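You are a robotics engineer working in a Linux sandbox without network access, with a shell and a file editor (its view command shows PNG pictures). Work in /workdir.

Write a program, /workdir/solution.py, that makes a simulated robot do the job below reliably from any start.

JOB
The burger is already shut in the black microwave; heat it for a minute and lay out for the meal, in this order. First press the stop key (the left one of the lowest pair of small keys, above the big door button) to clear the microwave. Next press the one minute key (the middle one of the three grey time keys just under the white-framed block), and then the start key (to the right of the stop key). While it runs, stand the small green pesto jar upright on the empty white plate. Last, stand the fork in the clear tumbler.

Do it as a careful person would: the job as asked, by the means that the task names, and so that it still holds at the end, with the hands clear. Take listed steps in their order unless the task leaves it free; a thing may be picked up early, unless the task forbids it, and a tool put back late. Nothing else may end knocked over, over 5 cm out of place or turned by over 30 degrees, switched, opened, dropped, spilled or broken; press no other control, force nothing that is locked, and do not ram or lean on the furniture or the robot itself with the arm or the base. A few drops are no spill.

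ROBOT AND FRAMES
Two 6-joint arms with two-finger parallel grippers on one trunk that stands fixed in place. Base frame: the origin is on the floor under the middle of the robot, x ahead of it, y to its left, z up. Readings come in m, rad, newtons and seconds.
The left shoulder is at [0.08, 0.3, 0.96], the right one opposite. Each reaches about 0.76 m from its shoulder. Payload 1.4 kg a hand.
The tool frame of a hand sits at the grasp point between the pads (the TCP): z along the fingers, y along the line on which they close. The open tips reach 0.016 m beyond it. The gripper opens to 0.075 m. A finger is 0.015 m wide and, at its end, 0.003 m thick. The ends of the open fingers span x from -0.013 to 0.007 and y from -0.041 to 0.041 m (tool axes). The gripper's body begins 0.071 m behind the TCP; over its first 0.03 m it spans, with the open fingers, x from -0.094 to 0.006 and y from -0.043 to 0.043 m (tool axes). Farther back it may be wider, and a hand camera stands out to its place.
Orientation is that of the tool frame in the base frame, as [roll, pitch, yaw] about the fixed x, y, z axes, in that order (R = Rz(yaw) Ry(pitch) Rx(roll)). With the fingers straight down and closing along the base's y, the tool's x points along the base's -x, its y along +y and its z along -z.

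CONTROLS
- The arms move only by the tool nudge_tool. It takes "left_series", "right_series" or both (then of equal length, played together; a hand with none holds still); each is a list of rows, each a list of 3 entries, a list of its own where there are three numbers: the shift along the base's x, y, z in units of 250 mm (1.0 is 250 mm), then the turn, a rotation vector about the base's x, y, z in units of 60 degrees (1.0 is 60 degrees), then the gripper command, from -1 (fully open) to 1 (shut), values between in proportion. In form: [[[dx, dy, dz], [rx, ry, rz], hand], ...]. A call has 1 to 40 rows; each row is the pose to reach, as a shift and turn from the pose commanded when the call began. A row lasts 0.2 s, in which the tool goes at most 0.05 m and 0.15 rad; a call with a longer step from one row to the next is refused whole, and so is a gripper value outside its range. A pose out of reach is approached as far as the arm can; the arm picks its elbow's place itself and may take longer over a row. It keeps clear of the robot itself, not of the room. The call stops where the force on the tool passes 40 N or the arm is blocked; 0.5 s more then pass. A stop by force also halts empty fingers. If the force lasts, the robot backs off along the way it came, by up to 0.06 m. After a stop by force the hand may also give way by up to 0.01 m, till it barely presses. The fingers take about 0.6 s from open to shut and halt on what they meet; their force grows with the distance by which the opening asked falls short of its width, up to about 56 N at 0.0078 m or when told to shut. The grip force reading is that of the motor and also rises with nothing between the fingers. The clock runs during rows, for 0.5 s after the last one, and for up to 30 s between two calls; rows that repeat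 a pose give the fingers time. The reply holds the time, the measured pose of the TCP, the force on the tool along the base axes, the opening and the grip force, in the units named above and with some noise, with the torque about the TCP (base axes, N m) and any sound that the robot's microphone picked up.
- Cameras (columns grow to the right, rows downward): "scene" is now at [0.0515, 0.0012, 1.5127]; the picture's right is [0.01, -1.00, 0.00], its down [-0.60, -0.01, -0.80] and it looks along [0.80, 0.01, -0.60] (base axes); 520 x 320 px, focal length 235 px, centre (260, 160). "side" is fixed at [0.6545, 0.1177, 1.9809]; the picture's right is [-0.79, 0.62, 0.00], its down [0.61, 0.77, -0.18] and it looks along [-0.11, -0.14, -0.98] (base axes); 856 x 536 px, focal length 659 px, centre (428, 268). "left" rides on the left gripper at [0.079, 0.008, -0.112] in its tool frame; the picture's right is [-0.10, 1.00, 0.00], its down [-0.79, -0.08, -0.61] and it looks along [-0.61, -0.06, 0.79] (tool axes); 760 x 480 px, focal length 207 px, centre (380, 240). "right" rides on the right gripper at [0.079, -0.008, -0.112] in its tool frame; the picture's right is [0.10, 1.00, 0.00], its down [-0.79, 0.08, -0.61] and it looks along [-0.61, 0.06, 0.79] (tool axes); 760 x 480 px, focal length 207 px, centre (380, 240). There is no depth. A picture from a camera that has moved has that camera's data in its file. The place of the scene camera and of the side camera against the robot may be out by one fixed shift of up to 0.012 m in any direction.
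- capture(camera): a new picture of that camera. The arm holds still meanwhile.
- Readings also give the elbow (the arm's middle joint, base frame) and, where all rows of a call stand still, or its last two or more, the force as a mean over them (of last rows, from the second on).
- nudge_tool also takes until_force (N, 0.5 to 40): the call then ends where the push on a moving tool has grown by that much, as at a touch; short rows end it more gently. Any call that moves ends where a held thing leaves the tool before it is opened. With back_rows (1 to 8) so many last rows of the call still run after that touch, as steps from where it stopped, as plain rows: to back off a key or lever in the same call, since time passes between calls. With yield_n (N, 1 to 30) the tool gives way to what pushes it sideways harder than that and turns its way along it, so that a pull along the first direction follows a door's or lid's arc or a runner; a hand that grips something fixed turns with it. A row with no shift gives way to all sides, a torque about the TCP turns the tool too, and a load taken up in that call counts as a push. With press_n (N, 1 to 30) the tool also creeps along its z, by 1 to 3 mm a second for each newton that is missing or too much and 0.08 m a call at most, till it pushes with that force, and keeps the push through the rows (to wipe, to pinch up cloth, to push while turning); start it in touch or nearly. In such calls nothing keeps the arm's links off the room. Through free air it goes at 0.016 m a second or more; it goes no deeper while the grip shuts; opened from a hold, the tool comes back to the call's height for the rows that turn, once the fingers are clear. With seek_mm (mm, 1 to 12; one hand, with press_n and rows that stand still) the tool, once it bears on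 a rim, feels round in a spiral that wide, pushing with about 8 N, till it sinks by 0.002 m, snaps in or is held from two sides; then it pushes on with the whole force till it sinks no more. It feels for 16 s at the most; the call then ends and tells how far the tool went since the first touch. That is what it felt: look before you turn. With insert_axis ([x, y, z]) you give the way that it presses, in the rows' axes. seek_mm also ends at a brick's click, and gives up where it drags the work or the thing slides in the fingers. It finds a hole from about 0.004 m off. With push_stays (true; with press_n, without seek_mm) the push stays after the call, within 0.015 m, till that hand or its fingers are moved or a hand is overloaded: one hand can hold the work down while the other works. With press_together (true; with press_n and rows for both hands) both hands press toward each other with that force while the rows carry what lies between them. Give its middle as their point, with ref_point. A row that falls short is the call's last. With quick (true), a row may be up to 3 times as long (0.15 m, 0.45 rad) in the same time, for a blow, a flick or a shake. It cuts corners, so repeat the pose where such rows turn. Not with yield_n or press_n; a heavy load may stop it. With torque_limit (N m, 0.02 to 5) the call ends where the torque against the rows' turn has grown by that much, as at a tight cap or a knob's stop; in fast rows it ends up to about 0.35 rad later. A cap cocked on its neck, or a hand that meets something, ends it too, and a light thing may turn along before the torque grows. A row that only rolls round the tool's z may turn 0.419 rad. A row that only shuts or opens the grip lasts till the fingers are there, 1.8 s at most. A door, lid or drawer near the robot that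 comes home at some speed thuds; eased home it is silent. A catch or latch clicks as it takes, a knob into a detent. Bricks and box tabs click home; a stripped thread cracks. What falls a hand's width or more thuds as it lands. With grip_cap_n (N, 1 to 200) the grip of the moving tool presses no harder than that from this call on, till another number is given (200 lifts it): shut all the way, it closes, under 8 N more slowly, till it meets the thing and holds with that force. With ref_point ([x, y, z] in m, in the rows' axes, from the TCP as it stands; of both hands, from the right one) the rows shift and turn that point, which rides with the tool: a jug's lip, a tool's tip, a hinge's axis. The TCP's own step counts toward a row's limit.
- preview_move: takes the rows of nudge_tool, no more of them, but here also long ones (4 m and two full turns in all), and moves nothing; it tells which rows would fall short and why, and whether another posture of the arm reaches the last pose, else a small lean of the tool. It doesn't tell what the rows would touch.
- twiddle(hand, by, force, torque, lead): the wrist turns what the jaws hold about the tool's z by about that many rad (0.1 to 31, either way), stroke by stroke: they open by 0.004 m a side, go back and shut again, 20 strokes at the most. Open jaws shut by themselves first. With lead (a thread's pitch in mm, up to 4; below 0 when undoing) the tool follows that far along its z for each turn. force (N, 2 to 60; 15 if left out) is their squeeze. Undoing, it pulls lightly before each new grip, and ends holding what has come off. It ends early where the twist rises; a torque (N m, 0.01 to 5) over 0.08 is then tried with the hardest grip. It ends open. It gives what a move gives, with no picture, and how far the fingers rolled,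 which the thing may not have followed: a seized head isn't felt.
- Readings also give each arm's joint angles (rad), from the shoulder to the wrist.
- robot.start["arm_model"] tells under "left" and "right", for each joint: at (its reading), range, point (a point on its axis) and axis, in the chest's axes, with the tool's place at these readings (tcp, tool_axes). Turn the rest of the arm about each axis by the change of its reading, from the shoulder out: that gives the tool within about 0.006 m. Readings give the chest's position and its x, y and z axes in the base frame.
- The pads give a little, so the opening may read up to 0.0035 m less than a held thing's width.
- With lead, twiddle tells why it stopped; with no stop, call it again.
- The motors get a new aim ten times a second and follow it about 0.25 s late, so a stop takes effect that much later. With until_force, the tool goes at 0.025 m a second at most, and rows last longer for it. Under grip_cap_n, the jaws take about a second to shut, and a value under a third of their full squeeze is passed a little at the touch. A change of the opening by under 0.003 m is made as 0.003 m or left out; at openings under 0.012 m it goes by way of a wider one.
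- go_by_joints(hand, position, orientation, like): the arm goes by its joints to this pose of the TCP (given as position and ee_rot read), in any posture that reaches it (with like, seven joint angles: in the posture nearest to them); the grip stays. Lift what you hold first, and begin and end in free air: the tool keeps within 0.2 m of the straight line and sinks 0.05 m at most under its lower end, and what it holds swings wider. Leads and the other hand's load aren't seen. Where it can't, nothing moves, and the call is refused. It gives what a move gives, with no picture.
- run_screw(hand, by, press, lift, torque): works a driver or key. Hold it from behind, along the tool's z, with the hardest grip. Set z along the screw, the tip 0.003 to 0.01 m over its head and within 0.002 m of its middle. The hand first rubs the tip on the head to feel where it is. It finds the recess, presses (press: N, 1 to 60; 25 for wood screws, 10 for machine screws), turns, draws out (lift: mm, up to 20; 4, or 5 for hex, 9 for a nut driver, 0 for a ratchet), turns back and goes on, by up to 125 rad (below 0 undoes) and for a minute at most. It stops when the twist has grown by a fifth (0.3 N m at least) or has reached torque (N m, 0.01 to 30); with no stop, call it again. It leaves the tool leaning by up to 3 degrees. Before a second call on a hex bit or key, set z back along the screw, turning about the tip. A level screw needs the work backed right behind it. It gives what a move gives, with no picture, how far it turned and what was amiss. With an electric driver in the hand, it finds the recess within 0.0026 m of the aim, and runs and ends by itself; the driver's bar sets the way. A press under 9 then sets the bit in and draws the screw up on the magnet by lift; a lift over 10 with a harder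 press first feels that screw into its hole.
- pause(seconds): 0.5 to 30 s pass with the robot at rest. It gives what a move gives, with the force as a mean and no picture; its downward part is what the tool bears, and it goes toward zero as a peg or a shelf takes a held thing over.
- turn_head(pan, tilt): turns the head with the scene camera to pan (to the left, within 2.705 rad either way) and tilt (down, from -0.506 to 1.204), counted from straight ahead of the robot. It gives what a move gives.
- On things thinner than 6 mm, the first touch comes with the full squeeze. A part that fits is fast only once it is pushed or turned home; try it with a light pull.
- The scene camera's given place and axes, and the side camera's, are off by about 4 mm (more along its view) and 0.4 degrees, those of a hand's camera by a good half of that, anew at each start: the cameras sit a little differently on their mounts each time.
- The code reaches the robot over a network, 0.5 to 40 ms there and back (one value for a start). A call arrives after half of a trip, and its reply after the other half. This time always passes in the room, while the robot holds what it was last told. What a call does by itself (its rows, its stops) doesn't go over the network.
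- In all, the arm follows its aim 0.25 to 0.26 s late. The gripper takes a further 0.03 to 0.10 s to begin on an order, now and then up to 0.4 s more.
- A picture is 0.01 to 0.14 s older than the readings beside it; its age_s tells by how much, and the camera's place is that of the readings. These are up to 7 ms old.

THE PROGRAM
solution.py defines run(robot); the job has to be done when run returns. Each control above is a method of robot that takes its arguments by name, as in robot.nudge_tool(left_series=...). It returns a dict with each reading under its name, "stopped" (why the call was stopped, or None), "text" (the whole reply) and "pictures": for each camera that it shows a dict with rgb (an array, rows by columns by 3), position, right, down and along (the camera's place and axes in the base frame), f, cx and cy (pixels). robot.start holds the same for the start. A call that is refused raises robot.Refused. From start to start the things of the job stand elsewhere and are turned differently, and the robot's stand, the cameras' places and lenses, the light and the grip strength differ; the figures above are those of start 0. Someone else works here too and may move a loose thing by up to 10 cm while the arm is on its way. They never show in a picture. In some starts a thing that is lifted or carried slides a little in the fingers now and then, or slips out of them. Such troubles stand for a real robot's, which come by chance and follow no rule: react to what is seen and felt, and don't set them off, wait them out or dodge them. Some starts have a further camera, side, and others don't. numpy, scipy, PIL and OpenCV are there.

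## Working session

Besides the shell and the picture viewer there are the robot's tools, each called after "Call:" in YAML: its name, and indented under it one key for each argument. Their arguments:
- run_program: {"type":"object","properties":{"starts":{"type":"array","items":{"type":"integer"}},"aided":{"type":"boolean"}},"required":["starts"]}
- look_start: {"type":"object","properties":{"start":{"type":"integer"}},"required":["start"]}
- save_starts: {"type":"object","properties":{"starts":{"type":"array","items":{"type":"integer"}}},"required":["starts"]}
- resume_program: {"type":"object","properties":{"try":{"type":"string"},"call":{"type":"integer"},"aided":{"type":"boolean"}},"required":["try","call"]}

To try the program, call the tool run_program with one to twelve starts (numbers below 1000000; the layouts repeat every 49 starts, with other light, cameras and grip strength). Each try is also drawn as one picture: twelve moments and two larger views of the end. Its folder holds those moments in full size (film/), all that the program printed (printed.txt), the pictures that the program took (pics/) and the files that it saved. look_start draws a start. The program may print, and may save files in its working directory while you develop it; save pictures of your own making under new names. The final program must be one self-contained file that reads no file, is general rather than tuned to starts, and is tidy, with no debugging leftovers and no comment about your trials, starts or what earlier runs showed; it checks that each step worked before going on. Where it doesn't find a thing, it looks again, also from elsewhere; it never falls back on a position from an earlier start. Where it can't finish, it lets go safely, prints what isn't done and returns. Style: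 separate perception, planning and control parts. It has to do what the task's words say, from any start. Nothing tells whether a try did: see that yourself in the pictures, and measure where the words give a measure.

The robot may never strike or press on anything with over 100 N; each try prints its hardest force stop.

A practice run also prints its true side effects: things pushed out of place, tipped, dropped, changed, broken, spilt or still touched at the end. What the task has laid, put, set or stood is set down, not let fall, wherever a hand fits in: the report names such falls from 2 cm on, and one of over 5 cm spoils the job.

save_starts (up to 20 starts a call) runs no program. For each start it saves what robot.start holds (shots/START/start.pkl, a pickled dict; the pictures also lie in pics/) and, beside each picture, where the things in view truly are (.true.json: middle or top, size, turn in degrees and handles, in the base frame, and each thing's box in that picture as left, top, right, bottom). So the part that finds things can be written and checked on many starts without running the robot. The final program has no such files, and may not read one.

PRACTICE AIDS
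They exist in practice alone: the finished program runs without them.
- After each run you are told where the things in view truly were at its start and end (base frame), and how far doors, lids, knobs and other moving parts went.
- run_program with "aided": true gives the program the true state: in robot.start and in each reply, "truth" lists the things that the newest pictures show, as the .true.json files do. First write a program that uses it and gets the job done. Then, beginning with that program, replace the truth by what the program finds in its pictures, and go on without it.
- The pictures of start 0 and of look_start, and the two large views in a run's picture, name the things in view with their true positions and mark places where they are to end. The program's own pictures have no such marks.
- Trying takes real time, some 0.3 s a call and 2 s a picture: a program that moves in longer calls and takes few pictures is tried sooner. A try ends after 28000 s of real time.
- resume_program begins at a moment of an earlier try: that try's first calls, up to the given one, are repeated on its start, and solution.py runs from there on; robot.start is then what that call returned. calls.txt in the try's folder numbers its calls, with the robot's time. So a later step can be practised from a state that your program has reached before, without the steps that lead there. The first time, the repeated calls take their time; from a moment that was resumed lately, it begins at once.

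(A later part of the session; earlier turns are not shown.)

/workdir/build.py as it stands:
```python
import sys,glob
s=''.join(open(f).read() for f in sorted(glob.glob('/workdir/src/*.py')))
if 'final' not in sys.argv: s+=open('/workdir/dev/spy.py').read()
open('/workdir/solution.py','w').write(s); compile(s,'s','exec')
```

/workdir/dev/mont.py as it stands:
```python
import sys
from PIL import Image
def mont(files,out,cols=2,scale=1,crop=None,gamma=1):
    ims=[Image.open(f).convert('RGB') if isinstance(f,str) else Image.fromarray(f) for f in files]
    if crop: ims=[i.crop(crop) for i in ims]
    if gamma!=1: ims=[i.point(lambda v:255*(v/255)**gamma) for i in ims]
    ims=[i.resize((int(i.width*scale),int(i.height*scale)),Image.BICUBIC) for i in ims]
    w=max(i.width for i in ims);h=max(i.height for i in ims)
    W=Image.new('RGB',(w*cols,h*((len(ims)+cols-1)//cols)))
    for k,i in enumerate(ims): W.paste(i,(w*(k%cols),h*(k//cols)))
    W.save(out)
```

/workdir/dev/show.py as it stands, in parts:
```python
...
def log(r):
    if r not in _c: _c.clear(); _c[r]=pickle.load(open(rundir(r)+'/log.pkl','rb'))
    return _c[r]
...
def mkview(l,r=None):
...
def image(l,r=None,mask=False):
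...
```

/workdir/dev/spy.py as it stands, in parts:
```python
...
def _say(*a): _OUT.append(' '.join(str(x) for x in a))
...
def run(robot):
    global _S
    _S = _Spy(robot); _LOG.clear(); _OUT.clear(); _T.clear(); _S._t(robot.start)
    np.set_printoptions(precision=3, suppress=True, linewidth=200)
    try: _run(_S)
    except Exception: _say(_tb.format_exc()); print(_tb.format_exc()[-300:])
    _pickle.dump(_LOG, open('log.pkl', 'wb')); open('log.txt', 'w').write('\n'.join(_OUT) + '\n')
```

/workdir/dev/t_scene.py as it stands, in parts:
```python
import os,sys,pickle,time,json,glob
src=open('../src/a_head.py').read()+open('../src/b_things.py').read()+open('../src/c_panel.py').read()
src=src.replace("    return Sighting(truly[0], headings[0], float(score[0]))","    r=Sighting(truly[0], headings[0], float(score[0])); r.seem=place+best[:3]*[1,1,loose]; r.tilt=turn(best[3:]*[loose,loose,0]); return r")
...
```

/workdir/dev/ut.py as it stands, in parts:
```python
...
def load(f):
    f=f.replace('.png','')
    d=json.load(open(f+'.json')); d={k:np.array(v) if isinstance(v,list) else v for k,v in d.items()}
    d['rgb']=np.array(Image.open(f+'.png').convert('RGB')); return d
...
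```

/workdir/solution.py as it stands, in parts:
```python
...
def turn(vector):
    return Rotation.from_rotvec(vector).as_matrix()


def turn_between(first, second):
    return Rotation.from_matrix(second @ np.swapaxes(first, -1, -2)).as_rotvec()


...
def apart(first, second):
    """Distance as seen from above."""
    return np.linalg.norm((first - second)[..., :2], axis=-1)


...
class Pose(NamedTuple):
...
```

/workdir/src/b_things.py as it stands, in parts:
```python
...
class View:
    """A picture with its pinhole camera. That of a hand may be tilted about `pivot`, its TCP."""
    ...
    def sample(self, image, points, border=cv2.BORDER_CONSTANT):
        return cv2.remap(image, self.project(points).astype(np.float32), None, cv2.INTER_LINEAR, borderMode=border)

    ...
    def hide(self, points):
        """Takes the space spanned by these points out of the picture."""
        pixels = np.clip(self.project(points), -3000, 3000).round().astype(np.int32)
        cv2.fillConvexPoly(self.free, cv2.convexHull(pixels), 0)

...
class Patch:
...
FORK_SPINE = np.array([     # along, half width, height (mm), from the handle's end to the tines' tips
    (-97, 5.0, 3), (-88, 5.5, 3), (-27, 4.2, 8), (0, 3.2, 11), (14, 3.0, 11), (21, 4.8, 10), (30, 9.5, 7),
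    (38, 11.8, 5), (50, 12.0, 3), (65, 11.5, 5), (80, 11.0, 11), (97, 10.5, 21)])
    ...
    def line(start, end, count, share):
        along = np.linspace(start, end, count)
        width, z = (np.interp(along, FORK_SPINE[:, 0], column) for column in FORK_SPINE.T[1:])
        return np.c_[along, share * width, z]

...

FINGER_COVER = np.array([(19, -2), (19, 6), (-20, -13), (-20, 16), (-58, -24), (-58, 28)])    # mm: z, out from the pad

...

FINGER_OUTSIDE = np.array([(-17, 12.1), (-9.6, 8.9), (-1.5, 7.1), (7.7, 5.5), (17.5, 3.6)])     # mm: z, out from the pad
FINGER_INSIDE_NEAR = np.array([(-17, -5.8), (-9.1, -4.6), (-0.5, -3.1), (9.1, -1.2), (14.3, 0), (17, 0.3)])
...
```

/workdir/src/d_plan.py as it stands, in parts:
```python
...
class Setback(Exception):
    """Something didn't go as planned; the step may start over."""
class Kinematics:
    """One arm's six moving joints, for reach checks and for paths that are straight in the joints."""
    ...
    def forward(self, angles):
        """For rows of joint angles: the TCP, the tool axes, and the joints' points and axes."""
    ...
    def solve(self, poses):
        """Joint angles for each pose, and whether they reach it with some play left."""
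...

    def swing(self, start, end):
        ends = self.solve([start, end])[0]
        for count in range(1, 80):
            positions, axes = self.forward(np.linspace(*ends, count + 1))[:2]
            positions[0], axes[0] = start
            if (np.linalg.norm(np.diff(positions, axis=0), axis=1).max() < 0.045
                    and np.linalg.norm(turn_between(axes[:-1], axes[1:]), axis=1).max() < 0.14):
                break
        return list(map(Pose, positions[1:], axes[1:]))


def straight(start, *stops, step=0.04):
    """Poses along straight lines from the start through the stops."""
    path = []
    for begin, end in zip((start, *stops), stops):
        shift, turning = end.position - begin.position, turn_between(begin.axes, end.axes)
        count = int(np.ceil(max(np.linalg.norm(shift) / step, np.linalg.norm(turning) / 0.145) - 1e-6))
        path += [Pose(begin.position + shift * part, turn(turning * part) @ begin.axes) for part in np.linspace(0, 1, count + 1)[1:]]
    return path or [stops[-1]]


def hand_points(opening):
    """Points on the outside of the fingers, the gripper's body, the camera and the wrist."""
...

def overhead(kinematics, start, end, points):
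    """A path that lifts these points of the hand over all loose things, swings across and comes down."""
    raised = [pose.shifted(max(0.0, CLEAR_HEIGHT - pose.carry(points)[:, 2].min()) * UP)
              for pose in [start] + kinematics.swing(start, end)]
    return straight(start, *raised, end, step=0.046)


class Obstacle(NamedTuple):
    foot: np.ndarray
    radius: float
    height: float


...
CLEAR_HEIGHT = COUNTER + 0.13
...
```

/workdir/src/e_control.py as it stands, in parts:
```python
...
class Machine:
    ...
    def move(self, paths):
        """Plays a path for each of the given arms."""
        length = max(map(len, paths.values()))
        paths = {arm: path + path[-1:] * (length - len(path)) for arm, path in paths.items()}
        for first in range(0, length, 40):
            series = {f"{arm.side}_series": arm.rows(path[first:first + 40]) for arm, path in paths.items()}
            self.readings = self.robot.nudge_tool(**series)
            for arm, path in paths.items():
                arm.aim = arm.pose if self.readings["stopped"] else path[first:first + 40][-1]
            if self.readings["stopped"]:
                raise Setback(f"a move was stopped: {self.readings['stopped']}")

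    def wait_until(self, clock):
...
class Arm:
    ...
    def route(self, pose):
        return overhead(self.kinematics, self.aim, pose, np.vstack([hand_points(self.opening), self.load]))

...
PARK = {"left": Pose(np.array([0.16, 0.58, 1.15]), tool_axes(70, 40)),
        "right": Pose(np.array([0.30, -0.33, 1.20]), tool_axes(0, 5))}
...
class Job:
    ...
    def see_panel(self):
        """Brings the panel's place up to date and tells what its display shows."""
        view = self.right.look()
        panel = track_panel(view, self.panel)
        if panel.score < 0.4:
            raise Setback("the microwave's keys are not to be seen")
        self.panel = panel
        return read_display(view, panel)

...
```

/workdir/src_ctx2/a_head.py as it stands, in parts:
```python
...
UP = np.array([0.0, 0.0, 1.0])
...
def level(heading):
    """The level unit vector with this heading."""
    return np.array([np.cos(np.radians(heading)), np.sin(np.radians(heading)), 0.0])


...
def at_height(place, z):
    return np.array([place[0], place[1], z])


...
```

Call:
run_program:
  starts: [0,4,18]
  aided: true

```text
start 0: the program ran to its end; ended at 6 s after 10 calls; force stops 0; side effects: none; picture: runs/008_start0/film.png
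truly, at the start (base frame, m): stop key middle [0.804, -0.289, 0.976], slid to -0.0 (shut 0.0, open 0.001); one min key middle [0.798, -0.309, 1.046], slid to -0.0 (shut 0.0, open 0.001); start key middle [0.793, -0.327, 0.977], slid to -0.0 (shut 0.0, open 0.001); green pesto jar middle [0.568, -0.17, 0.943], turned 44.0 degrees; side plate middle [0.533, 0.007, 0.91], turned 175.0 degrees; fork middle [0.523, 0.346, 0.911], turned 0.0 degrees; tumbler middle [0.546, 0.201, 0.946], turned -136.0 degrees; lid middle [0.568, -0.17, 0.983], turned 44.0 degrees; top drawer middle [0.592, 0.467, 0.779], slid to 0.0 (shut 0.0, open 0.475); right cupboard door middle [0.394, -0.135, 0.51], turned to 0.0 degrees (shut 0.0, open 108.0); second drawer middle [0.592, 0.467, 0.635], slid to 0.0 (shut 0.0, open 0.475); pasta bag middle [0.714, -0.409, 0.962], turned -180.0 degrees
truly, at the end (base frame, m): stop key middle [0.804, -0.289, 0.976], slid to -0.0 (shut 0.0, open 0.001); one min key middle [0.798, -0.309, 1.046], slid to -0.0 (shut 0.0, open 0.001); start key middle [0.793, -0.327, 0.977], slid to -0.0 (shut 0.0, open 0.001); green pesto jar middle [0.568, -0.17, 0.943], turned 44.0 degrees; side plate middle [0.533, 0.007, 0.91], turned 175.0 degrees; fork middle [0.523, 0.346, 0.911], turned 0.0 degrees; tumbler middle [0.546, 0.201, 0.946], turned -136.0 degrees; lid middle [0.568, -0.17, 0.983], turned 44.0 degrees; top drawer middle [0.592, 0.467, 0.779], slid to 0.0 (shut 0.0, open 0.475); pasta bag middle [0.714, -0.409, 0.962], turned -180.0 degrees; microwave wall switch middle [0.716, -0.439, 1.046], turned to 10.0 degrees (shut -10.0, open 10.0)
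truly, parts that move: stop key slides from 0 (shut) to 1 (open) mm: -0 at the start, -0 to -0 on the way, -0 at the end; one min key slides from 0 (shut) to 1 (open) mm: -0 at the start, -0 to -0 on the way, -0 at the end; start key slides from 0 (shut) to 1 (open) mm: -0 at the start, -0 to -0 on the way, -0 at the end; top drawer slides from 0 (shut) to 475 (open) mm: 0 at the start, 0 to 0 on the way, 0 at the end; right cupboard door turns from 0 (shut) to 108 (open) degrees: 0 at the start, 0 to 0 on the way, 0 at the end; second drawer slides from 0 (shut) to 475 (open) mm: 0 at the start, 0 to 0 on the way, 0 at the end; microwave wall switch turns from -10 (shut) to 10 (open) degrees: 10 at the start, 10 to 10 on the way, 10 at the end
    self.face_panel()
    ~~~~~~~~~~~~~~~^^
  File "solution.py", line 1044, in face_panel
    self.see_panel()
    ~~~~~~~~~~~~~~^^
  File "solution.py", line 1029, in see_panel
    raise Setback("the microwave's keys are not to be seen")
<run_path>.Setback: the microwave's keys are not to be seen

start 4: the program ran to its end; ended at 8 s after 13 calls; force stops 0; side effects: none; picture: runs/008_start4/film.png
truly, at the start (base frame, m): stop key middle [0.754, -0.289, 0.976], slid to -0.0 (shut 0.0, open 0.001); one min key middle [0.748, -0.309, 1.046], slid to -0.0 (shut 0.0, open 0.001); start key middle [0.743, -0.327, 0.977], slid to -0.0 (shut 0.0, open 0.001); green pesto jar middle [0.503, -0.165, 0.943], turned -126.0 degrees; side plate middle [0.488, 0.024, 0.91], turned 2.0 degrees; fork middle [0.347, 0.259, 0.911], turned 102.0 degrees; tumbler middle [0.534, 0.31, 0.946], turned 5.0 degrees; lid middle [0.503, -0.165, 0.983], turned -126.0 degrees; pasta bag middle [0.664, -0.409, 0.962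], turned -180.0 degrees; microwave wall switch middle [0.666, -0.439, 1.046], turned to 10.0 degrees (shut -10.0, open 10.0); ten sec key middle [0.742, -0.329, 1.046], slid to -0.0 (shut 0.0, open 0.001); ready meal key middle [0.742, -0.329, 1.065], slid to -0.0 (shut 0.0, open 0.001); weight up key middle [0.744, -0.324, 1.012], slid to -0.0 (shut 0.0, open 0.001); time of day key middle [0.744, -0.324, 0.997], slid to -0.0 (shut 0.0, open 0.001); pizza key middle [0.742, -0.329, 1.081], slid to -0.0 (shut 0.0, open 0.001); cook power key middle [0.748, -0.309, 1.031], slid to -0.0 (shut 0.0, open 0.001)
truly, at the end (base frame, m): stop key middle [0.754, -0.289, 0.976], slid to -0.0 (shut 0.0, open 0.001); one min key middle [0.748, -0.309, 1.046], slid to -0.0 (shut 0.0, open 0.001); start key middle [0.743, -0.327, 0.977], slid to -0.0 (shut 0.0, open 0.001); green pesto jar middle [0.503, -0.165, 0.943], turned -126.0 degrees; side plate middle [0.488, 0.024, 0.91], turned 2.0 degrees; fork middle [0.347, 0.259, 0.911], turned 102.0 degrees; tumbler middle [0.534, 0.31, 0.946], turned 5.0 degrees; lid middle [0.503, -0.165, 0.983], turned -126.0 degrees; microwave wall switch middle [0.666, -0.439, 1.046], turned to 10.0 degrees (shut -10.0, open 10.0); pasta bag middle [0.664, -0.409, 0.962], turned -180.0 degrees; ten sec key middle [0.742, -0.329, 1.046], slid to -0.0 (shut 0.0, open 0.001); ready meal key middle [0.742, -0.329, 1.065], slid to -0.0 (shut 0.0, open 0.001); pizza key middle [0.742, -0.329, 1.081], slid to -0.0 (shut 0.0, open 0.001); hot drink key middle [0.748, -0.309, 1.065], slid to -0.0 (shut 0.0, open 0.001); cook power key middle [0.748, -0.309, 1.031], slid to -0.0 (shut 0.0, open 0.001); weight up key middle [0.744, -0.324, 1.012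], slid to -0.0 (shut 0.0, open 0.001)
truly, parts that move: stop key slides from 0 (shut) to 1 (open) mm: -0 at the start, -0 to -0 on the way, -0 at the end; one min key slides from 0 (shut) to 1 (open) mm: -0 at the start, -0 to -0 on the way, -0 at the end; start key slides from 0 (shut) to 1 (open) mm: -0 at the start, -0 to -0 on the way, -0 at the end; microwave wall switch turns from -10 (shut) to 10 (open) degrees: 10 at the start, 10 to 10 on the way, 10 at the end; ten sec key slides from 0 (shut) to 1 (open) mm: -0 at the start, -0 to -0 on the way, -0 at the end; ready meal key slides from 0 (shut) to 1 (open) mm: -0 at the start, -0 to -0 on the way, -0 at the end; weight up key slides from 0 (shut) to 1 (open) mm: -0 at the start, -0 to -0 on the way, -0 at the end; time of day key slides from 0 (shut) to 1 (open) mm: -0 at the start, -0 to -0 on the way, -0 at the end
    self.face_panel()
    ~~~~~~~~~~~~~~~^^
  File "solution.py", line 1044, in face_panel
    self.see_panel()
    ~~~~~~~~~~~~~~^^
  File "solution.py", line 1029, in see_panel
    raise Setback("the microwave's keys are not to be seen")
<run_path>.Setback: the microwave's keys are not to be seen

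start 18: the program ran to its end; ended at 9 s after 12 calls; force stops 0; side effects: none; picture: runs/008_start18/film.png
truly, at the start (base frame, m): stop key middle [0.804, -0.389, 0.976], slid to -0.0 (shut 0.0, open 0.001); one min key middle [0.798, -0.409, 1.046], slid to -0.0 (shut 0.0, open 0.001); start key middle [0.793, -0.427, 0.977], slid to -0.0 (shut 0.0, open 0.001); green pesto jar middle [0.599, -0.292, 0.943], turned -55.0 degrees; side plate middle [0.452, -0.055, 0.91], turned 4.0 degrees; fork middle [0.465, 0.192, 0.911], turned 112.0 degrees; tumbler middle [0.59, 0.11, 0.946], turned -90.0 degrees; lid middle [0.599, -0.292, 0.983], turned -55.0 degrees; top drawer middle [0.592, 0.367, 0.779], slid to 0.0 (shut 0.0, open 0.475); second drawer middle [0.592, 0.367, 0.635], slid to 0.0 (shut 0.0, open 0.475); right cupboard door middle [0.394, -0.235, 0.51], turned to 0.0 degrees (shut 0.0, open 108.0)
truly, at the end (base frame, m): stop key middle [0.804, -0.389, 0.976], slid to -0.0 (shut 0.0, open 0.001); one min key middle [0.798, -0.409, 1.046], slid to -0.0 (shut 0.0, open 0.001); start key middle [0.793, -0.427, 0.977], slid to -0.0 (shut 0.0, open 0.001); green pesto jar middle [0.599, -0.292, 0.943], turned -55.0 degrees; side plate middle [0.452, -0.055, 0.91], turned 4.0 degrees; fork middle [0.465, 0.192, 0.911], turned 112.0 degrees; tumbler middle [0.59, 0.11, 0.946], turned -90.0 degrees; lid middle [0.599, -0.292, 0.983], turned -55.0 degrees; pasta bag middle [0.714, -0.509, 0.962], turned -180.0 degrees; top drawer middle [0.592, 0.367, 0.779], slid to 0.0 (shut 0.0, open 0.475); door release button middle [0.802, -0.408, 0.93], slid to -0.0 (shut 0.0, open 0.007); countdown key middle [0.802, -0.393, 0.997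], slid to -0.0 (shut 0.0, open 0.001); time of day key middle [0.794, -0.424, 0.997], slid to -0.0 (shut 0.0, open 0.001); microwave wall switch middle [0.716, -0.539, 1.046], turned to 10.0 degrees (shut -10.0, open 10.0); weight down key middle [0.802, -0.393, 1.012], slid to -0.0 (shut 0.0, open 0.001); weight up key middle [0.794, -0.424, 1.012], slid to -0.0 (shut 0.0, open 0.001)
truly, parts that move: stop key slides from 0 (shut) to 1 (open) mm: -0 at the start, -0 to -0 on the way, -0 at the end; one min key slides from 0 (shut) to 1 (open) mm: -0 at the start, -0 to -0 on the way, -0 at the end; start key slides from 0 (shut) to 1 (open) mm: -0 at the start, -0 to -0 on the way, -0 at the end; top drawer slides from 0 (shut) to 475 (open) mm: 0 at the start, 0 to 0 on the way, 0 at the end; second drawer slides from 0 (shut) to 475 (open) mm: 0 at the start, 0 to 0 on the way, 0 at the end; right cupboard door turns from 0 (shut) to 108 (open) degrees: 0 at the start, 0 to 0 on the way, 0 at the end; door release button slides from 0 (shut) to 7 (open) mm: -0 at the start, -0 to -0 on the way, -0 at the end; countdown key slides from 0 (shut) to 1 (open) mm: -0 at the start, -0 to -0 on the way, -0 at the end
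r _ in range(3)):
               ~~~~~~~~~~^^^^^
  File "solution.py", line 1053, in press
    self.see_panel()
    ~~~~~~~~~~~~~~^^
  File "solution.py", line 1029, in see_panel
    raise Setback("the microwave's keys are not to be seen")
<run_path>.Setback: the microwave's keys are not to be seen
```

```bash
cd /workdir && for s in 0 4 18; do grep -v '^ *File\|^    \|Traceback' runs/008_start$s/log.txt | cut -c1-260 | tail -9; echo; done; grep -n '#[0-9]* track' runs/008_start*/log.txt; cd dev; python show.py 3 0.5 8:0 6 8:4 6 8:18 7
```

```text
   #1 camera_offset (-0.5 -0.5 -1.6) 0.83
3.2 survey/look
   #2 find_round scene e plate 0.97 (537 0 900) err(4 -7)
   #3 find_round scene sto jar 0.59 (578 -183 900) err(10 -13)
   #4 find_round scene tumbler 0.33 (550 198 900) err(4 -3)
5.6 face_panel/travel R n14 d(360.8 14.3 -101.1) p(308.6 -301.6 1034.0) F(-3 1 -2) w0 right hand out of reach, approached as far as the arm can: row 1 (row 1: joint 4 at its end (1 is at the shoulder); short by 0.018 m and 0.105 rad)
   #6 track_panel 0.10 tip(94.1 -51.0 -412.4)
<run_path>.Setback: the microwave's keys are not to be seen


   #3 find_round scene sto jar 0.78 (519 -164 900) err(16 1)
   #4 find_round scene tumbler 0.24 (521 -163 900) err(-13 -473)
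4.8 survey/look
   #5 find_round scene tumbler 0.33 (547 316 900) err(13 6)
6.4 face_panel/look
7.9 face_panel/travel R n14 d(313.5 27.0 -101.8) p(560.0 -305.1 1054.4) F(-2 1 1) w0 right hand out of reach, approached as far as the arm can: row 4 (row 4: the arm can't take that pose from this posture; short by 0.022 m and 0.122 rad)
   #7 track_panel 0.08 tip(-6.6 16.2 -216.1)
<run_path>.Setback: the microwave's keys are not to be seen


   #2 find_round scene e plate 0.97 (455 -63 900) err(3 -8)
   #3 find_round scene sto jar 0.76 (606 -304 900) err(7 -12)
   #4 find_round scene tumbler 0.35 (594 103 900) err(4 -7)
6.3 face_panel/travel R n15 d(352.2 -62.1 -98.3) p(309.2 -301.0 1035.1) F(-0 -0 1) w0 right hand out of reach, approached as far as the arm can: row 1 (row 1: joint 4 at its end (1 is at the shoulder); short by 0.017 m and 0.105 rad)
   #6 track_panel 0.50 tip(141.6 60.8 -479.8) '    '
9.1 press/go R n5 d(106.5 11.7 -101.4) p(414.9 -286.6 934.8) F(-8 1 -2) w0
   #7 track_panel 0.10 tip(-10.2 175.9 -280.1)
<run_path>.Setback: the microwave's keys are not to be seen


runs/008_start0/log.txt:9:   #6 track_panel 0.10 tip(94.1 -51.0 -412.4)
runs/008_start18/log.txt:9:   #6 track_panel 0.50 tip(141.6 60.8 -479.8) '    '
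runs/008_start18/log.txt:11:   #7 track_panel 0.10 tip(-10.2 175.9 -280.1)
runs/008_start4/log.txt:12:   #7 track_panel 0.08 tip(-6.6 16.2 -216.1)
```

View /workdir/m1.png

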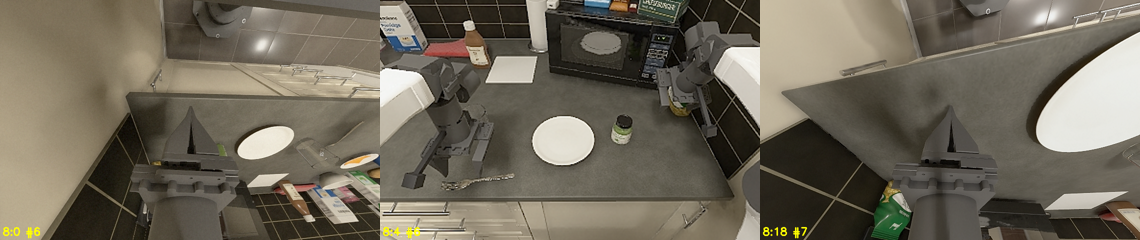

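```bash
cd /workdir && python - <<'E'
p='src/d_plan.py'; s=open(p).read()
a=s.index('    def swing(self, start, end):'); b=s.index('def straight(')
s=s[:a]+'''    def overhead(self, start, end, points):
        """A path that lifts these points of the hand over all loose things, swings across and comes down."""
        first, last = self.solve([start, end])[0]
        raised = np.linspace(first, last, 12)
        for _ in range(3):
            tcp, axes, joints, _ = self.forward(raised)
            lowest = tcp[:, 2] + (axes[:, 2] @ points.T).min(axis=1)
            raised[:, 1] -= np.maximum(0, CLEAR_HEIGHT - lowest) / apart(tcp, joints[:, 1])
        corners = np.vstack([first, raised, last])
        tcp, axes = self.forward(corners)[:2]
        rows = np.r_[0, rows_needed(np.diff(tcp, axis=0), turn_between(axes[:-1], axes[1:]), 0.045).cumsum()]
        marks = np.linspace(0, rows[-1], int(rows[-1]) + 2)[1:]
        stops = map(Pose, *self.forward(np.column_stack([np.interp(marks, rows, joint) for joint in corners.T]))[:2])
        return straight(start, *stops, step=0.049)


def rows_needed(shift, turning, step):
    return np.maximum(np.linalg.norm(shift, axis=-1), np.linalg.norm(turning, axis=-1) * min(3 * step, 0.149) ** -1 * step) / step


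'''+s[b:]
s=s.replace('''    return np.maximum(np.linalg.norm(shift, axis=-1), np.linalg.norm(turning, axis=-1) * min(3 * step, 0.149) ** -1 * step) / step
''','''    return np.maximum(np.linalg.norm(shift, axis=-1) / step, np.linalg.norm(turning, axis=-1) / 0.149)
''')
s=s.replace("turn_between(axes[:-1], axes[1:]), 0.045).cumsum()]","turn_between(axes[:-1], axes[1:]), 0.049).cumsum()]")
s=s.replace("int(rows[-1]) + 2)[1:]","int(1.05 * rows[-1]) + 2)[1:]")
s=s.replace('''        count = int(np.ceil(max(np.linalg.norm(shift) / step, np.linalg.norm(turning) / 0.145) - 1e-6))
        path += [Pose(begin.position + shift * part, turn(turning * part) @ begin.axes) for part in np.linspace(0, 1, count + 1)[1:]]
    return path or [stops[-1]]
''','''        parts = np.linspace(0, 1, int(0.999 * rows_needed(shift, turning, step)) + 2)[1:]
        path += [Pose(begin.position + shift * part, turn(turning * part) @ begin.axes) for part in parts]
    return path
''')
a=s.index('def overhead(kinematics'); b=s.index('class Obstacle')
s=s[:a]+s[b:]
open(p,'w').write(s)
p='src/e_control.py'; s=open(p).read()
s=s.replace("return overhead(self.kinematics, self.aim, pose,","return self.kinematics.overhead(self.aim, pose,")
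s=s.replace('''            for arm, path in paths.items():
                arm.aim = arm.pose if self.readings["stopped"] else path[first:first + 40][-1]
            if self.readings["stopped"]:
                raise Setback(f"a move was stopped: {self.readings['stopped']}")
''','''            cut_short = self.readings["stopped"] or "out of reach" in self.readings["text"] and "out of reach"
            for arm, path in paths.items():
                arm.aim = arm.pose if cut_short else path[first:first + 40][-1]
            if cut_short:
                raise Setback(f"a move was cut short: {cut_short}")
''')
s=s.replace("if panel.score < 0.4:","if panel.score < 0.5 or np.linalg.norm(panel.origin - self.panel.origin) > 0.12:")
open(p,'w').write(s)
p='dev/spy.py'; s=open(p).read()
s=s.replace("except Exception: _say(_tb.format_exc()); print(_tb.format_exc()[-300:])","except Exception: _say(_tb.format_exc()[-500:]); print(_tb.format_exc().strip().split('\\n')[-1][:150])")
open(p,'w').write(s)
E
python build.py && cat > dev/t_path.py <<'E'
import sys,pickle; sys.path[:0]=['/workdir','/workdir/dev']
from solution import *
from tab import truth
for s in range(0,60,4):
    d=pickle.load(open(f'shots/{s}/start.pkl','rb')); o=f'{s} '
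    for h in ('left','right'):
        K=Kinematics(d,h); P=Pose(np.array(d[h+'_position']),Rotation.from_euler('xyz',d[h+'_ee_rot']).as_matrix())
        path=K.overhead(P,PARK[h],hand_points(.075)); a,ok=K.solve(path)
        pos=np.array([P.position]+[p.position for p in path])
        o+='%s n%d ok%d max%.3f first%s | '%(h,len(path),ok.sum(),np.linalg.norm(np.diff(pos,axis=0),axis=1).max(),(pos[3]-pos[0]).round(2))
    print(o)
E
python dev/t_path.py
```

```text
0 left n15 ok15 max0.043 first[ 0.01 -0.    0.1 ] | right n12 ok12 max0.038 first[ 0.01 -0.    0.09] | 
4 left n11 ok10 max0.042 first[0.02 0.1  0.02] | right n8 ok8 max0.039 first[-0.06 -0.03  0.09] | 
8 left n15 ok15 max0.044 first[ 0.01 -0.    0.1 ] | right n12 ok12 max0.037 first[ 0.01 -0.    0.09] | 
12 left n15 ok15 max0.044 first[0.01 0.   0.1 ] | right n12 ok12 max0.039 first[ 0.01 -0.    0.09] | 
16 left n11 ok10 max0.022 first[-0.01  0.03  0.02] | right n8 ok8 max0.039 first[-0.06 -0.03  0.09] | 
20 left n11 ok10 max0.037 first[0.   0.08 0.02] | right n8 ok8 max0.039 first[-0.06 -0.03  0.09] | 
24 left n15 ok15 max0.043 first[0.01 0.   0.1 ] | right n12 ok12 max0.038 first[0.01 0.   0.09] | 
28 left n15 ok15 max0.044 first[ 0.01 -0.    0.1 ] | right n12 ok12 max0.039 first[ 0.01 -0.    0.09] | 
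32 left n11 ok10 max0.037 first[0.01 0.08 0.02] | right n11 ok11 max0.028 first[0.04 0.02 0.02] | 
36 left n15 ok15 max0.044 first[0.01 0.   0.1 ] | right n12 ok12 max0.038 first[ 0.01 -0.    0.09] | 
40 left n15 ok15 max0.044 first[ 0.01 -0.    0.1 ] | right n12 ok12 max0.038 first[ 0.01 -0.    0.09] | 
44 left n15 ok15 max0.043 first[ 0.01 -0.    0.09] | right n12 ok12 max0.038 first[ 0.01 -0.    0.09] | 
48 left n16 ok16 max0.044 first[ 0.01 -0.    0.09] | right n12 ok12 max0.038 first[ 0.01 -0.    0.09] | 
52 left n15 ok15 max0.043 first[0.01 0.   0.09] | right n12 ok12 max0.038 first[ 0.01 -0.    0.1 ] | 
56 left n15 ok15 max0.044 first[ 0.01 -0.    0.1 ] | right n12 ok12 max0.038 first[0.01 0.   0.09] | 
```

Call:
run_program:
  starts: [0,4]
  aided: true

```text
start 0: the program ran to its end; ended at 86 s after 107 calls; force stops 0; side effects: none; picture: runs/009_start0/film.png
truly, at the start (base frame, m): stop key middle [0.804, -0.289, 0.976], slid to -0.0 (shut 0.0, open 0.001); one min key middle [0.798, -0.309, 1.046], slid to -0.0 (shut 0.0, open 0.001); start key middle [0.793, -0.327, 0.977], slid to -0.0 (shut 0.0, open 0.001); green pesto jar middle [0.568, -0.17, 0.943], turned 44.0 degrees; side plate middle [0.533, 0.007, 0.91], turned 175.0 degrees; fork middle [0.523, 0.346, 0.911], turned 0.0 degrees; tumbler middle [0.546, 0.201, 0.946], turned -136.0 degrees; lid middle [0.568, -0.17, 0.983], turned 44.0 degrees; top drawer middle [0.592, 0.467, 0.779], slid to 0.0 (shut 0.0, open 0.475); right cupboard door middle [0.394, -0.135, 0.51], turned to 0.0 degrees (shut 0.0, open 108.0); second drawer middle [0.592, 0.467, 0.635], slid to 0.0 (shut 0.0, open 0.475); pasta bag middle [0.714, -0.409, 0.962], turned -180.0 degrees
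truly, at the end (base frame, m): stop key middle [0.804, -0.289, 0.976], slid to -0.0 (shut 0.0, open 0.001); one min key middle [0.798, -0.309, 1.046], slid to -0.0 (shut 0.0, open 0.001); start key middle [0.793, -0.327, 0.977], slid to -0.0 (shut 0.0, open 0.001); green pesto jar middle [0.539, -0.005, 0.949], turned 63.0 degrees; side plate middle [0.533, 0.007, 0.91], turned 175.0 degrees; fork middle [0.523, 0.346, 0.911], turned 0.0 degrees; tumbler middle [0.546, 0.201, 0.946], turned -136.0 degrees; top drawer middle [0.592, 0.467, 0.779], slid to 0.0 (shut 0.0, open 0.475); second drawer middle [0.592, 0.467, 0.635], slid to 0.0 (shut 0.0, open 0.475); cheese slice middle [0.695, 0.64, 0.909]; cheese saucer middle [0.695, 0.64, 0.91], turned -90.0 degrees; lid middle [0.539, -0.005, 0.989], turned 63.0 degrees; sheet of kitchen paper middle [0.96, 0.265, 0.9], its own corners [[0.855, 0.365, 0.9], [0.855, 0.165, 0.9], [1.065, 0.165, 0.9], [1.065, 0.365, 0.9]], 100% lying open; third drawer middle [0.592, 0.467, 0.492], slid to 0.0 (shut 0.0, open 0.475)
truly, parts that move: stop key slides from 0 (shut) to 1 (open) mm: -0 at the start, -0 to 0.8 on the way, -0 at the end; one min key slides from 0 (shut) to 1 (open) mm: -0 at the start, -0 to 0.5 on the way, -0 at the end; start key slides from 0 (shut) to 1 (open) mm: -0 at the start, -0 to 0.6 on the way, -0 at the end; top drawer slides from 0 (shut) to 475 (open) mm: 0 at the start, 0 to 0 on the way, 0 at the end; right cupboard door turns from 0 (shut) to 108 (open) degrees: 0 at the start, 0 to 0 on the way, 0 at the end; second drawer slides from 0 (shut) to 475 (open) mm: 0 at the start, 0 to 0 on the way, 0 at the end; thaw by weight key slides from 0 (shut) to 1 (open) mm: -0 at the start, -0 to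 -0 on the way, -0 at the end; pizza key slides from 0 (shut) to 1 (open) mm: -0 at the start, -0 to -0 on the way, -0 at the end
<run_path>.Setback: a move was cut short: stopped in row 4 (left hand): the arm was blocked (hand on something outside); the commanded pose is now the

start 4: the program ran to its end; ended at 88 s after 114 calls; force stops 1, the hardest at 42 N; side effects: none; picture: runs/009_start4/film.png
truly, at the start (base frame, m): stop key middle [0.754, -0.289, 0.976], slid to -0.0 (shut 0.0, open 0.001); one min key middle [0.748, -0.309, 1.046], slid to -0.0 (shut 0.0, open 0.001); start key middle [0.743, -0.327, 0.977], slid to -0.0 (shut 0.0, open 0.001); green pesto jar middle [0.503, -0.165, 0.943], turned -126.0 degrees; side plate middle [0.488, 0.024, 0.91], turned 2.0 degrees; fork middle [0.347, 0.259, 0.911], turned 102.0 degrees; tumbler middle [0.534, 0.31, 0.946], turned 5.0 degrees; lid middle [0.503, -0.165, 0.983], turned -126.0 degrees; pasta bag middle [0.664, -0.409, 0.962], turned -180.0 degrees; microwave wall switch middle [0.666, -0.439, 1.046], turned to 10.0 degrees (shut -10.0, open 10.0); ten sec key middle [0.742, -0.329, 1.046], slid to -0.0 (shut 0.0, open 0.001); ready meal key middle [0.742, -0.329, 1.065], slid to -0.0 (shut 0.0, open 0.001); weight up key middle [0.744, -0.324, 1.012], slid to -0.0 (shut 0.0, open 0.001); time of day key middle [0.744, -0.324, 0.997], slid to -0.0 (shut 0.0, open 0.001); pizza key middle [0.742, -0.329, 1.081], slid to -0.0 (shut 0.0, open 0.001); cook power key middle [0.748, -0.309, 1.031], slid to -0.0 (shut 0.0, open 0.001)
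truly, at the end (base frame, m): stop key middle [0.754, -0.289, 0.976], slid to -0.0 (shut 0.0, open 0.001); one min key middle [0.748, -0.309, 1.046], slid to -0.0 (shut 0.0, open 0.001); start key middle [0.743, -0.327, 0.977], slid to -0.0 (shut 0.0, open 0.001); green pesto jar middle [0.502, 0.026, 0.949], turned -105.0 degrees; side plate middle [0.488, 0.024, 0.91], turned 2.0 degrees; fork middle [0.347, 0.259, 0.911], turned 102.0 degrees; tumbler middle [0.534, 0.31, 0.946], turned 5.0 degrees; lid middle [0.502, 0.026, 0.989], turned -105.0 degrees; top drawer middle [0.542, 0.467, 0.779], slid to 0.0 (shut 0.0, open 0.475); second drawer middle [0.542, 0.467, 0.635], slid to 0.0 (shut 0.0, open 0.475); microwave wall switch middle [0.666, -0.439, 1.046], turned to 10.0 degrees (shut -10.0, open 10.0)
truly, parts that move: stop key slides from 0 (shut) to 1 (open) mm: -0 at the start, -0 to 0.7 on the way, -0 at the end; one min key slides from 0 (shut) to 1 (open) mm: -0 at the start, -0 to 0.8 on the way, -0 at the end; start key slides from 0 (shut) to 1 (open) mm: -0 at the start, -0 to 0.8 on the way, -0 at the end; microwave wall switch turns from -10 (shut) to 10 (open) degrees: 10 at the start, 10 to 10 on the way, 10 at the end; ten sec key slides from 0 (shut) to 1 (open) mm: -0 at the start, -0 to -0 on the way, -0 at the end; ready meal key slides from 0 (shut) to 1 (open) mm: -0 at the start, -0 to -0 on the way, -0 at the end; weight up key slides from 0 (shut) to 1 (open) mm: -0 at the start, -0 to -0 on the way, -0 at the end; time of day key slides from 0 (shut) to 1 (open) mm: -0 at the start, -0 to -0 on the way, -0 at the end
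<run_path>.Setback: a move was cut short: stopped in row 2 (left hand): the force on the tool passed its limit at 42 N (the readings are from after th
```

```bash
cd /workdir && for s in 0 4; do grep -n "'" runs/009_start$s/log.txt | tail -1; sed -n '/start_microwave\/go/,$p' runs/009_start$s/log.txt | cut -c1-330; echo; done
```

```text
64:   #32 track_panel 0.90 tip(24.9 72.4 -33.5) ' 059'
42.7 start_microwave/go R n2 d(-15.5 32.5 69.9) p(725.3 -273.5 1047.4) F(-2 -1 -3) w0
46.6 take_jar/travel R n16 d(-245.7 70.6 5.5) p(484.4 -205.0 1065.8) F(5 2 2) w75
   #33 find_round right sto jar 0.71 (569 -172 899) err(1 -2)
48.6 steer/go R n4 d(15.3 17.4 -66.9) p(495.8 -187.5 1004.6) F(-1 -1 2) w75
   #34 find_round right sto jar 0.67 (575 -168 900) err(7 2)
50.1 steer/go R n3 d(41.6 10.7 -27.3) p(532.9 -177.2 970.1) F(-6 -3 -0) w75
   #35 find_round right sto jar 0.62 (569 -170 898) err(1 -0)
51.5 steer/go R n3 d(42.5 8.6 -26.6) p(576.3 -168.4 944.1) F(-6 -1 0) w75
53.2 take_jar/set_fingers R n2 d(0.0 0.0 0.0) p(576.8 -167.3 944.9) F(-2 0 1) w59
54.5 shift/go R n4 d(7.8 2.0 50.0) p(576.0 -167.6 973.5) F(-6 -2 -5) w59
   TRUE green pesto jar (567 -171 971) yaw 44.0 tilt 4 [0.925, 1.017]
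55.2 steer/go R n1 d(0.8 0.3 9.4) p(576.6 -168.0 981.3) F(-4 -1 -6) w59
   TRUE green pesto jar (567 -171 979) yaw 44.0 tilt 4 [0.933, 1.025]
   #37 find_round scene e plate 0.97 (537 -0 900) err(4 -7)
57.6 steer/go R n8 d(-32.8 173.0 1.6) p(545.4 0.3 982.2) F(-10 -6 -6) w59
   TRUE green pesto jar (537 -6 979) yaw 63.0 tilt 5 [0.933, 1.025]
   #38 find_round scene e plate 0.53 (536 5 900) err(3 -2)
   #39 find_round right e plate 0.35 (535 10 902) err(2 3)
59.5 shift/go R n4 d(0.0 0.0 -20.0) p(545.6 1.1 967.3) F(1 0 -2) w59
   TRUE green pesto jar (537 -6 964) yaw 63.0 tilt 5 [0.918, 1.01]
60.2 shift/go R n1 d(0.0 0.0 -6.0) p(545.1 0.7 962.4) F(1 1 -0) w59
   TRUE green pesto jar (537 -6 959) yaw 63.0 tilt 5 [0.913, 1.005]
60.9 shift/go R n1 d(0.0 0.0 -6.0) p(545.6 1.3 956.7) F(0 1 -2) w59
   TRUE green pesto jar (537 -6 953) yaw 63.0 tilt 5 [0.907, 0.999]
61.6 shift/go R n1 d(0.0 0.0 -6.0) p(546.0 2.2 954.0) F(1 -1 0) w59
62.4 shift/go R n1 d(0.0 0.0 -6.0) p(548.7 3.7 953.4) F(-2 -2 0) w59
   TRUE green pesto jar (541 -4 950) yaw 63.0 tilt 3 [0.905, 0.995]
63.5 stand_jar/set_fingers R n2 d(0.0 0.0 0.0) p(552.3 6.1 957.2) F(1 -0 0) w75
65.2 stand_jar/go R n6 d(-94.4 -54.8 122.2) p(462.3 -45.4 1076.3) F(-0 0 -3) w75
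   #40 find_round right sto jar 0.83 (548 -2 908) err(7 2)
   #40 find_round right e plate 0.64 (538 8 904) err(5 1)
68.0 stand_jar/park R n8 d(-160.9 -283.0 116.6) p(298.3 -332.1 1204.3) F(1 1 2) w75
   #41 find_round scene sto jar 0.69 (545 -12 909) err(4 -8)
   #42 find_round scene tumbler 0.57 (550 197 900) err(4 -4)
   #43 find_fork scene fork 0.62 (523 341 900) h0 err(0 -5) 0
72.4 take_fork/travel L n9 d(243.8 -249.4 -16.4) p(402.4 330.0 1134.4) F(-0 0 -0) w32
   #44 find_fork left fork 0.71 (535 349 885) h-1 err(12 3) -1
   #44 plan_fork_grip ForkGrip(tines_down=False, tilt=10, lean=0)
74.9 take_fork/travel L n4 d(94.6 16.1 -121.7) p(496.7 345.2 1016.5) F(-3 -1 -0) w32
   #45 track_fork left fork 0.83 (526 348 888) h-2 err(3 2) -2
76.7 steer/go L n3 d(22.2 3.3 -54.7) p(518.8 347.2 961.2) F(-11 -1 -5) w32
   #46 track_fork left fork 0.74 (528 342 872) h-2 err(5 -4) -2
78.0 steer/go L n3 d(17.2 -5.4 -53.4) p(536.7 345.5 915.4) F(3 2 5) w32
   #47 track_fork left fork 0.62 (540 336 847) h-2 err(17 -10) -2
79.1 steer/go L n1 d(11.3 -9.3 -5.0) p(538.5 344.1 915.4) F(-13 0 1) w32
80.4 shift/go L n4 d(0.0 0.0 -20.0) p(537.7 344.7 914.3) F(3 2 14) w32
81.7 shift/go L n4 d(0.0 0.0 -20.0) p(537.3 344.4 913.4) F(-0 2 19) w32
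83.0 shift/go L n4 d(0.0 0.0 -20.0) p(537.1 344.2 912.5) F(-5 2 23) w32
84.3 shift/go L n4 d(0.0 0.0 -20.0) p(536.4 344.4 908.2) F(-9 2 27) w32
85.9 shift/go L n4 d(0.0 0.0 -20.0) p(523.9 344.9 914.8) F(4 -0 7) w32 stops so far: 1 stopped in row 4 (left hand): the arm was blocked (hand on something outside); the commanded pose is now the measured one
line 921, in go
    self.follow(straight(self.aim, *stops, step=step))
    ~~~~~~~~~~~^^^^^^^^^^^^^^^^^^^^^^^^^^^^^^^^^^^^^^^
  File "solution.py", line 918, in follow
    self.machine.move({self: path})
    ~~~~~~~~~~~~~~~~~^^^^^^^^^^^^^^
  File "solution.py", line 863, in move
    raise Setback(f"a move was cut short: {cut_short}")
<run_path>.Setback: a move was cut short: stopped in row 4 (left hand): the arm was blocked (hand on something outside); the commanded pose is now the measured one


72:   #36 track_panel 0.90 tip(24.4 67.8 -31.7) ' 058'
46.2 start_microwave/go R n2 d(-21.1 26.5 71.2) p(676.1 -290.5 1054.8) F(5 0 -0) w0
50.0 take_jar/travel R n16 d(-252.5 98.9 1.0) p(425.0 -192.1 1065.9) F(0 -0 -1) w75
   #37 find_round right sto jar 0.86 (502 -165 899) err(-1 0)
51.8 steer/go R n4 d(9.0 6.8 -67.0) p(431.4 -185.9 1002.4) F(2 0 3) w75
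   #38 find_round right sto jar 0.80 (504 -164 902) err(1 1)
53.1 steer/go R n3 d(36.0 11.0 -23.9) p(463.4 -175.1 972.4) F(-3 -1 0) w75
   #39 find_round right sto jar 0.77 (506 -164 900) err(3 1)
54.6 steer/go R n3 d(48.7 13.3 -26.8) p(511.2 -161.3 946.5) F(-5 -1 -1) w75
55.7 take_jar/set_fingers R n2 d(0.0 0.0 0.0) p(512.3 -160.9 946.4) F(-3 0 -0) w58
57.0 shift/go R n4 d(7.6 2.3 50.0) p(511.2 -161.9 972.2) F(-3 -1 -6) w58
   TRUE green pesto jar (500 -163 968) yaw -125.0 tilt 5 [0.922, 1.014]
57.8 steer/go R n1 d(1.1 1.0 12.2) p(513.6 -160.5 983.9) F(-4 -2 -6) w58
   TRUE green pesto jar (503 -162 980) yaw -125.0 tilt 5 [0.934, 1.026]
   #41 find_round scene e plate 0.97 (502 28 900) err(14 4)
60.1 steer/go R n8 d(-6.8 193.5 0.5) p(509.7 28.1 989.2) F(-1 -0 -2) w58
   TRUE green pesto jar (500 25 984) yaw -105.0 tilt 4 [0.938, 1.03]
   #42 find_round scene e plate 0.52 (500 34 900) err(12 10)
   #43 find_round right e plate 0.42 (494 29 903) err(6 5)
62.2 shift/go R n4 d(0.0 0.0 -20.0) p(508.6 28.5 973.1) F(0 1 0) w58
   TRUE green pesto jar (500 25 968) yaw -105.0 tilt 5 [0.922, 1.014]
63.1 shift/go R n2 d(0.0 0.0 -9.7) p(508.3 28.9 963.9) F(0 1 -2) w58
   TRUE green pesto jar (500 25 959) yaw -105.0 tilt 4 [0.913, 1.005]
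63.8 shift/go R n1 d(0.0 0.0 -6.0) p(508.2 28.9 957.9) F(1 0 -1) w58
   TRUE green pesto jar (500 25 953) yaw -105.0 tilt 4 [0.907, 0.999]
64.5 shift/go R n1 d(0.0 0.0 -6.0) p(509.7 29.2 955.0) F(0 0 0) w58
65.3 shift/go R n1 d(0.0 0.0 -6.0) p(511.8 31.4 955.0) F(4 2 2) w58
   TRUE green pesto jar (504 28 950) yaw -105.0 tilt 3 [0.905, 0.995]
66.4 stand_jar/set_fingers R n2 d(0.0 0.0 0.0) p(514.4 33.1 957.8) F(-1 0 0) w75
68.1 stand_jar/go R n6 d(-90.4 -61.8 122.7) p(428.1 -24.9 1078.0) F(0 -2 -4) w75
   #44 find_round right sto jar 0.82 (503 24 907) err(-1 -4)
   #44 find_round right e plate 0.63 (492 30 908) err(4 6)
71.2 stand_jar/park R n9 d(-128.3 -304.6 115.1) p(298.6 -330.0 1202.9) F(1 3 -2) w75
   #45 find_round scene sto jar 0.59 (517 30 909) err(13 2)
   #46 find_round scene tumbler 0.62 (546 317 900) err(12 7)
   #47 find_fork scene fork 0.87 (358 263 900) h103 err(11 4) 1
75.4 take_fork/travel L n10 d(122.9 -307.6 -39.6) p(283.2 273.6 1109.0) F(-1 1 -3) w32
   #48 find_fork left fork 0.92 (354 253 900) h104 err(7 -6) 2
   #48 plan_fork_grip ForkGrip(tines_down=True, tilt=0, lean=0)
79.3 take_fork/travel L n10 d(50.0 -30.3 -78.6) p(331.8 242.3 1033.4) F(1 0 1) w32
   #49 track_fork left fork 0.75 (352 255 887) h103 err(5 -4) 1
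81.0 steer/go L n4 d(20.6 8.9 -70.9) p(352.2 251.8 963.1) F(1 -1 1) w32
   #50 track_fork left fork 0.89 (345 251 879) h103 err(-2 -8) 1
82.4 steer/go L n3 d(0.1 -32.9 -48.4) p(356.0 219.4 916.4) F(1 0 2) w32
   #51 track_fork left fork 0.64 (343 245 866) h103 err(-4 -14) 1
83.4 steer/go L n1 d(-5.5 -6.2 -5.0) p(353.7 216.9 915.0) F(2 1 4) w32
84.8 shift/go L n4 d(0.0 0.0 -20.0) p(353.7 217.0 914.0) F(3 -1 15) w32
86.1 shift/go L n4 d(0.0 0.0 -20.0) p(352.5 218.0 912.3) F(-1 0 26) w32
87.4 shift/go L n4 d(0.0 0.0 -20.0) p(351.6 219.0 908.0) F(-2 -2 37) w32
88.2 shift/go L n4 d(0.0 0.0 -18.1) p(345.4 223.9 915.4) F(-2 0 5) w32 stops so far: 1, the hardest at 42 N stopped in row 2 (left hand): the force on the tool passed its limit at 42 N (the readings are from after the stop); the commanded pose is now the measured one
ht(self.aim, *stops, step=step))
    ~~~~~~~~~~~^^^^^^^^^^^^^^^^^^^^^^^^^^^^^^^^^^^^^^^
  File "solution.py", line 918, in follow
    self.machine.move({self: path})
    ~~~~~~~~~~~~~~~~~^^^^^^^^^^^^^^
  File "solution.py", line 863, in move
    raise Setback(f"a move was cut short: {cut_short}")
<run_path>.Setback: a move was cut short: stopped in row 2 (left hand): the force on the tool passed its limit at 42 N (the readings are from after the stop); the commanded pose is now the measured one
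```

```bash
cd /workdir/dev && python - <<'E'
from show import *
ims=[]
for r,ii in (('9:0',(45,46,47)),('9:4',(49,50,51))):
    for i in ii:
        im=image(log(r)[i],r,True); ims.append(cv2.resize(im[0:300,290:470],None,fx=2,fy=2,interpolation=cv2.INTER_CUBIC))
mont(ims,'/workdir/m1.png',6,.8)
E
```

```text
(no output)
```

View /workdir/m1.png

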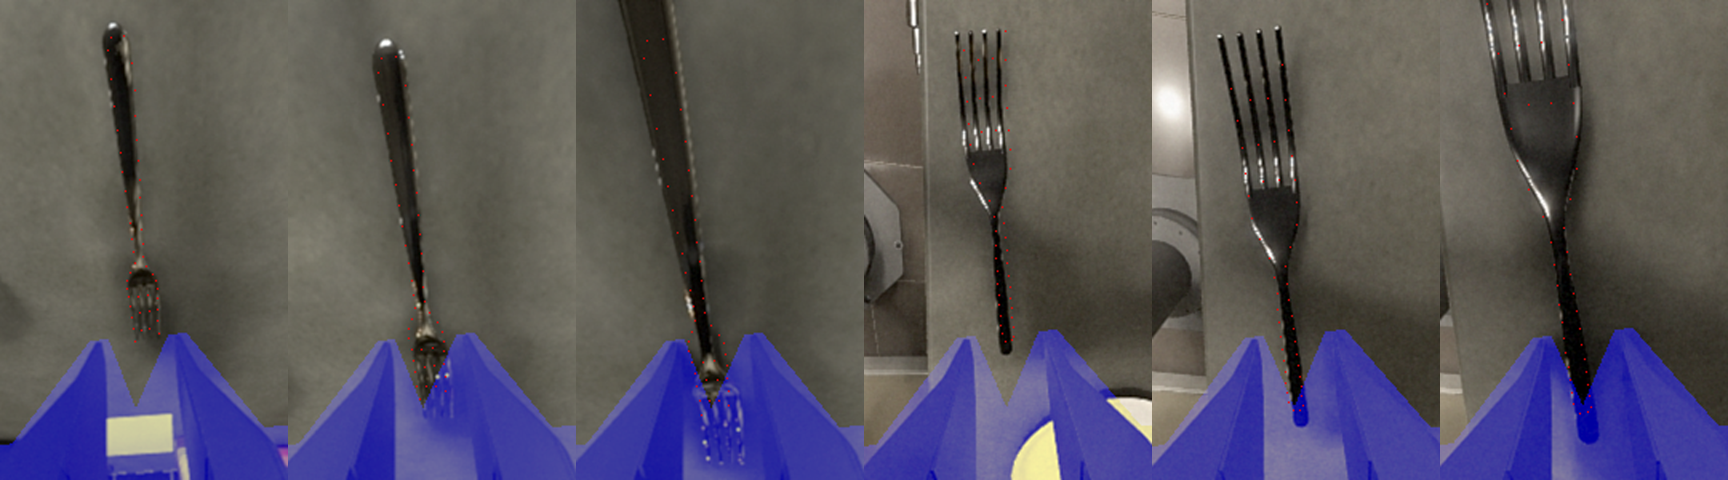

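```bash
cd /workdir && python - <<'E'
p='src/b_things.py'; s=open(p).read()
a=s.index('FINGER_COVER = '); b=s.index('FINGER_OUTSIDE =')
s=s[:a]+'''FINGER_COVER = np.array([     # mm in tool axes, y outward from the pad
    (x, y, z) for z, xs, ys in ((18, (-13, 6), (-1, 5)), (-18, (-27, 6), (-1, 15)), (-58, (-67, 6), (-1, 27))) for x in xs for y in ys])


def hand_view(picture, tcp, axes, opening):
    """A hand camera's picture, with the hand itself left out."""
    view = View(picture, tcp)
    covers = [(FINGER_COVER + [0, 500 * opening, 0]) * [1, side, 1] for side in (-1, 1)]
    for cover in covers + [np.array([(4, -60, -48), (4, 60, -48), (4, -40, -110), (4, 40, -110)])]:
        view.hide(tcp + cover @ axes.T / 1000)
    return view


'''+s[b:]
open(p,'w').write(s)
E
cd dev && cat > t_fcal.py <<'E'
from show import *
from scipy.optimize import minimize
data=[]
for r,ii in (('9:0',(45,46,47)),('9:4',(49,50,51)),('7:0',(49,50))):
    L=log(r)
    for i in ii:
        t=L[i]['truth']['fork']; data.append((r,i,mkview(L[i],r),at_height(t['centre'],.9),t['yaw']))
ims=[]
for r,i,v,p,h in data:
    # rectify on the plane of the model's height profile
    al,ac=np.meshgrid(np.arange(-120,120,.25),np.arange(-30,30,.25))
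    z=np.interp(al,FORK_SPINE[:,0],FORK_SPINE[:,2])
    pts=p+(al[...,None]*level(h)+ac[...,None]*level(h+90)+z[...,None]*UP)/1000
    im=v.sample(v.rgb*(0.6+0.4*v.free[...,None]),pts); im=(255*(im/255)**.7).astype(np.uint8).copy()
    for a in range(-100,101,20): cv2.line(im,(4*(a+120),0),(4*(a+120),12),(255,255,0),1)
    for sd in(-1,1): cv2.polylines(im,[np.c_[4*(FORK_SPINE[:,0]+120),4*(30+sd*FORK_SPINE[:,1])].astype(np.int32)],0,(255,0,0),1)
    ims.append(im)
mont(ims,'/workdir/m1.png',2,.8)
E
python t_fcal.py
```

```text
(no output)
```

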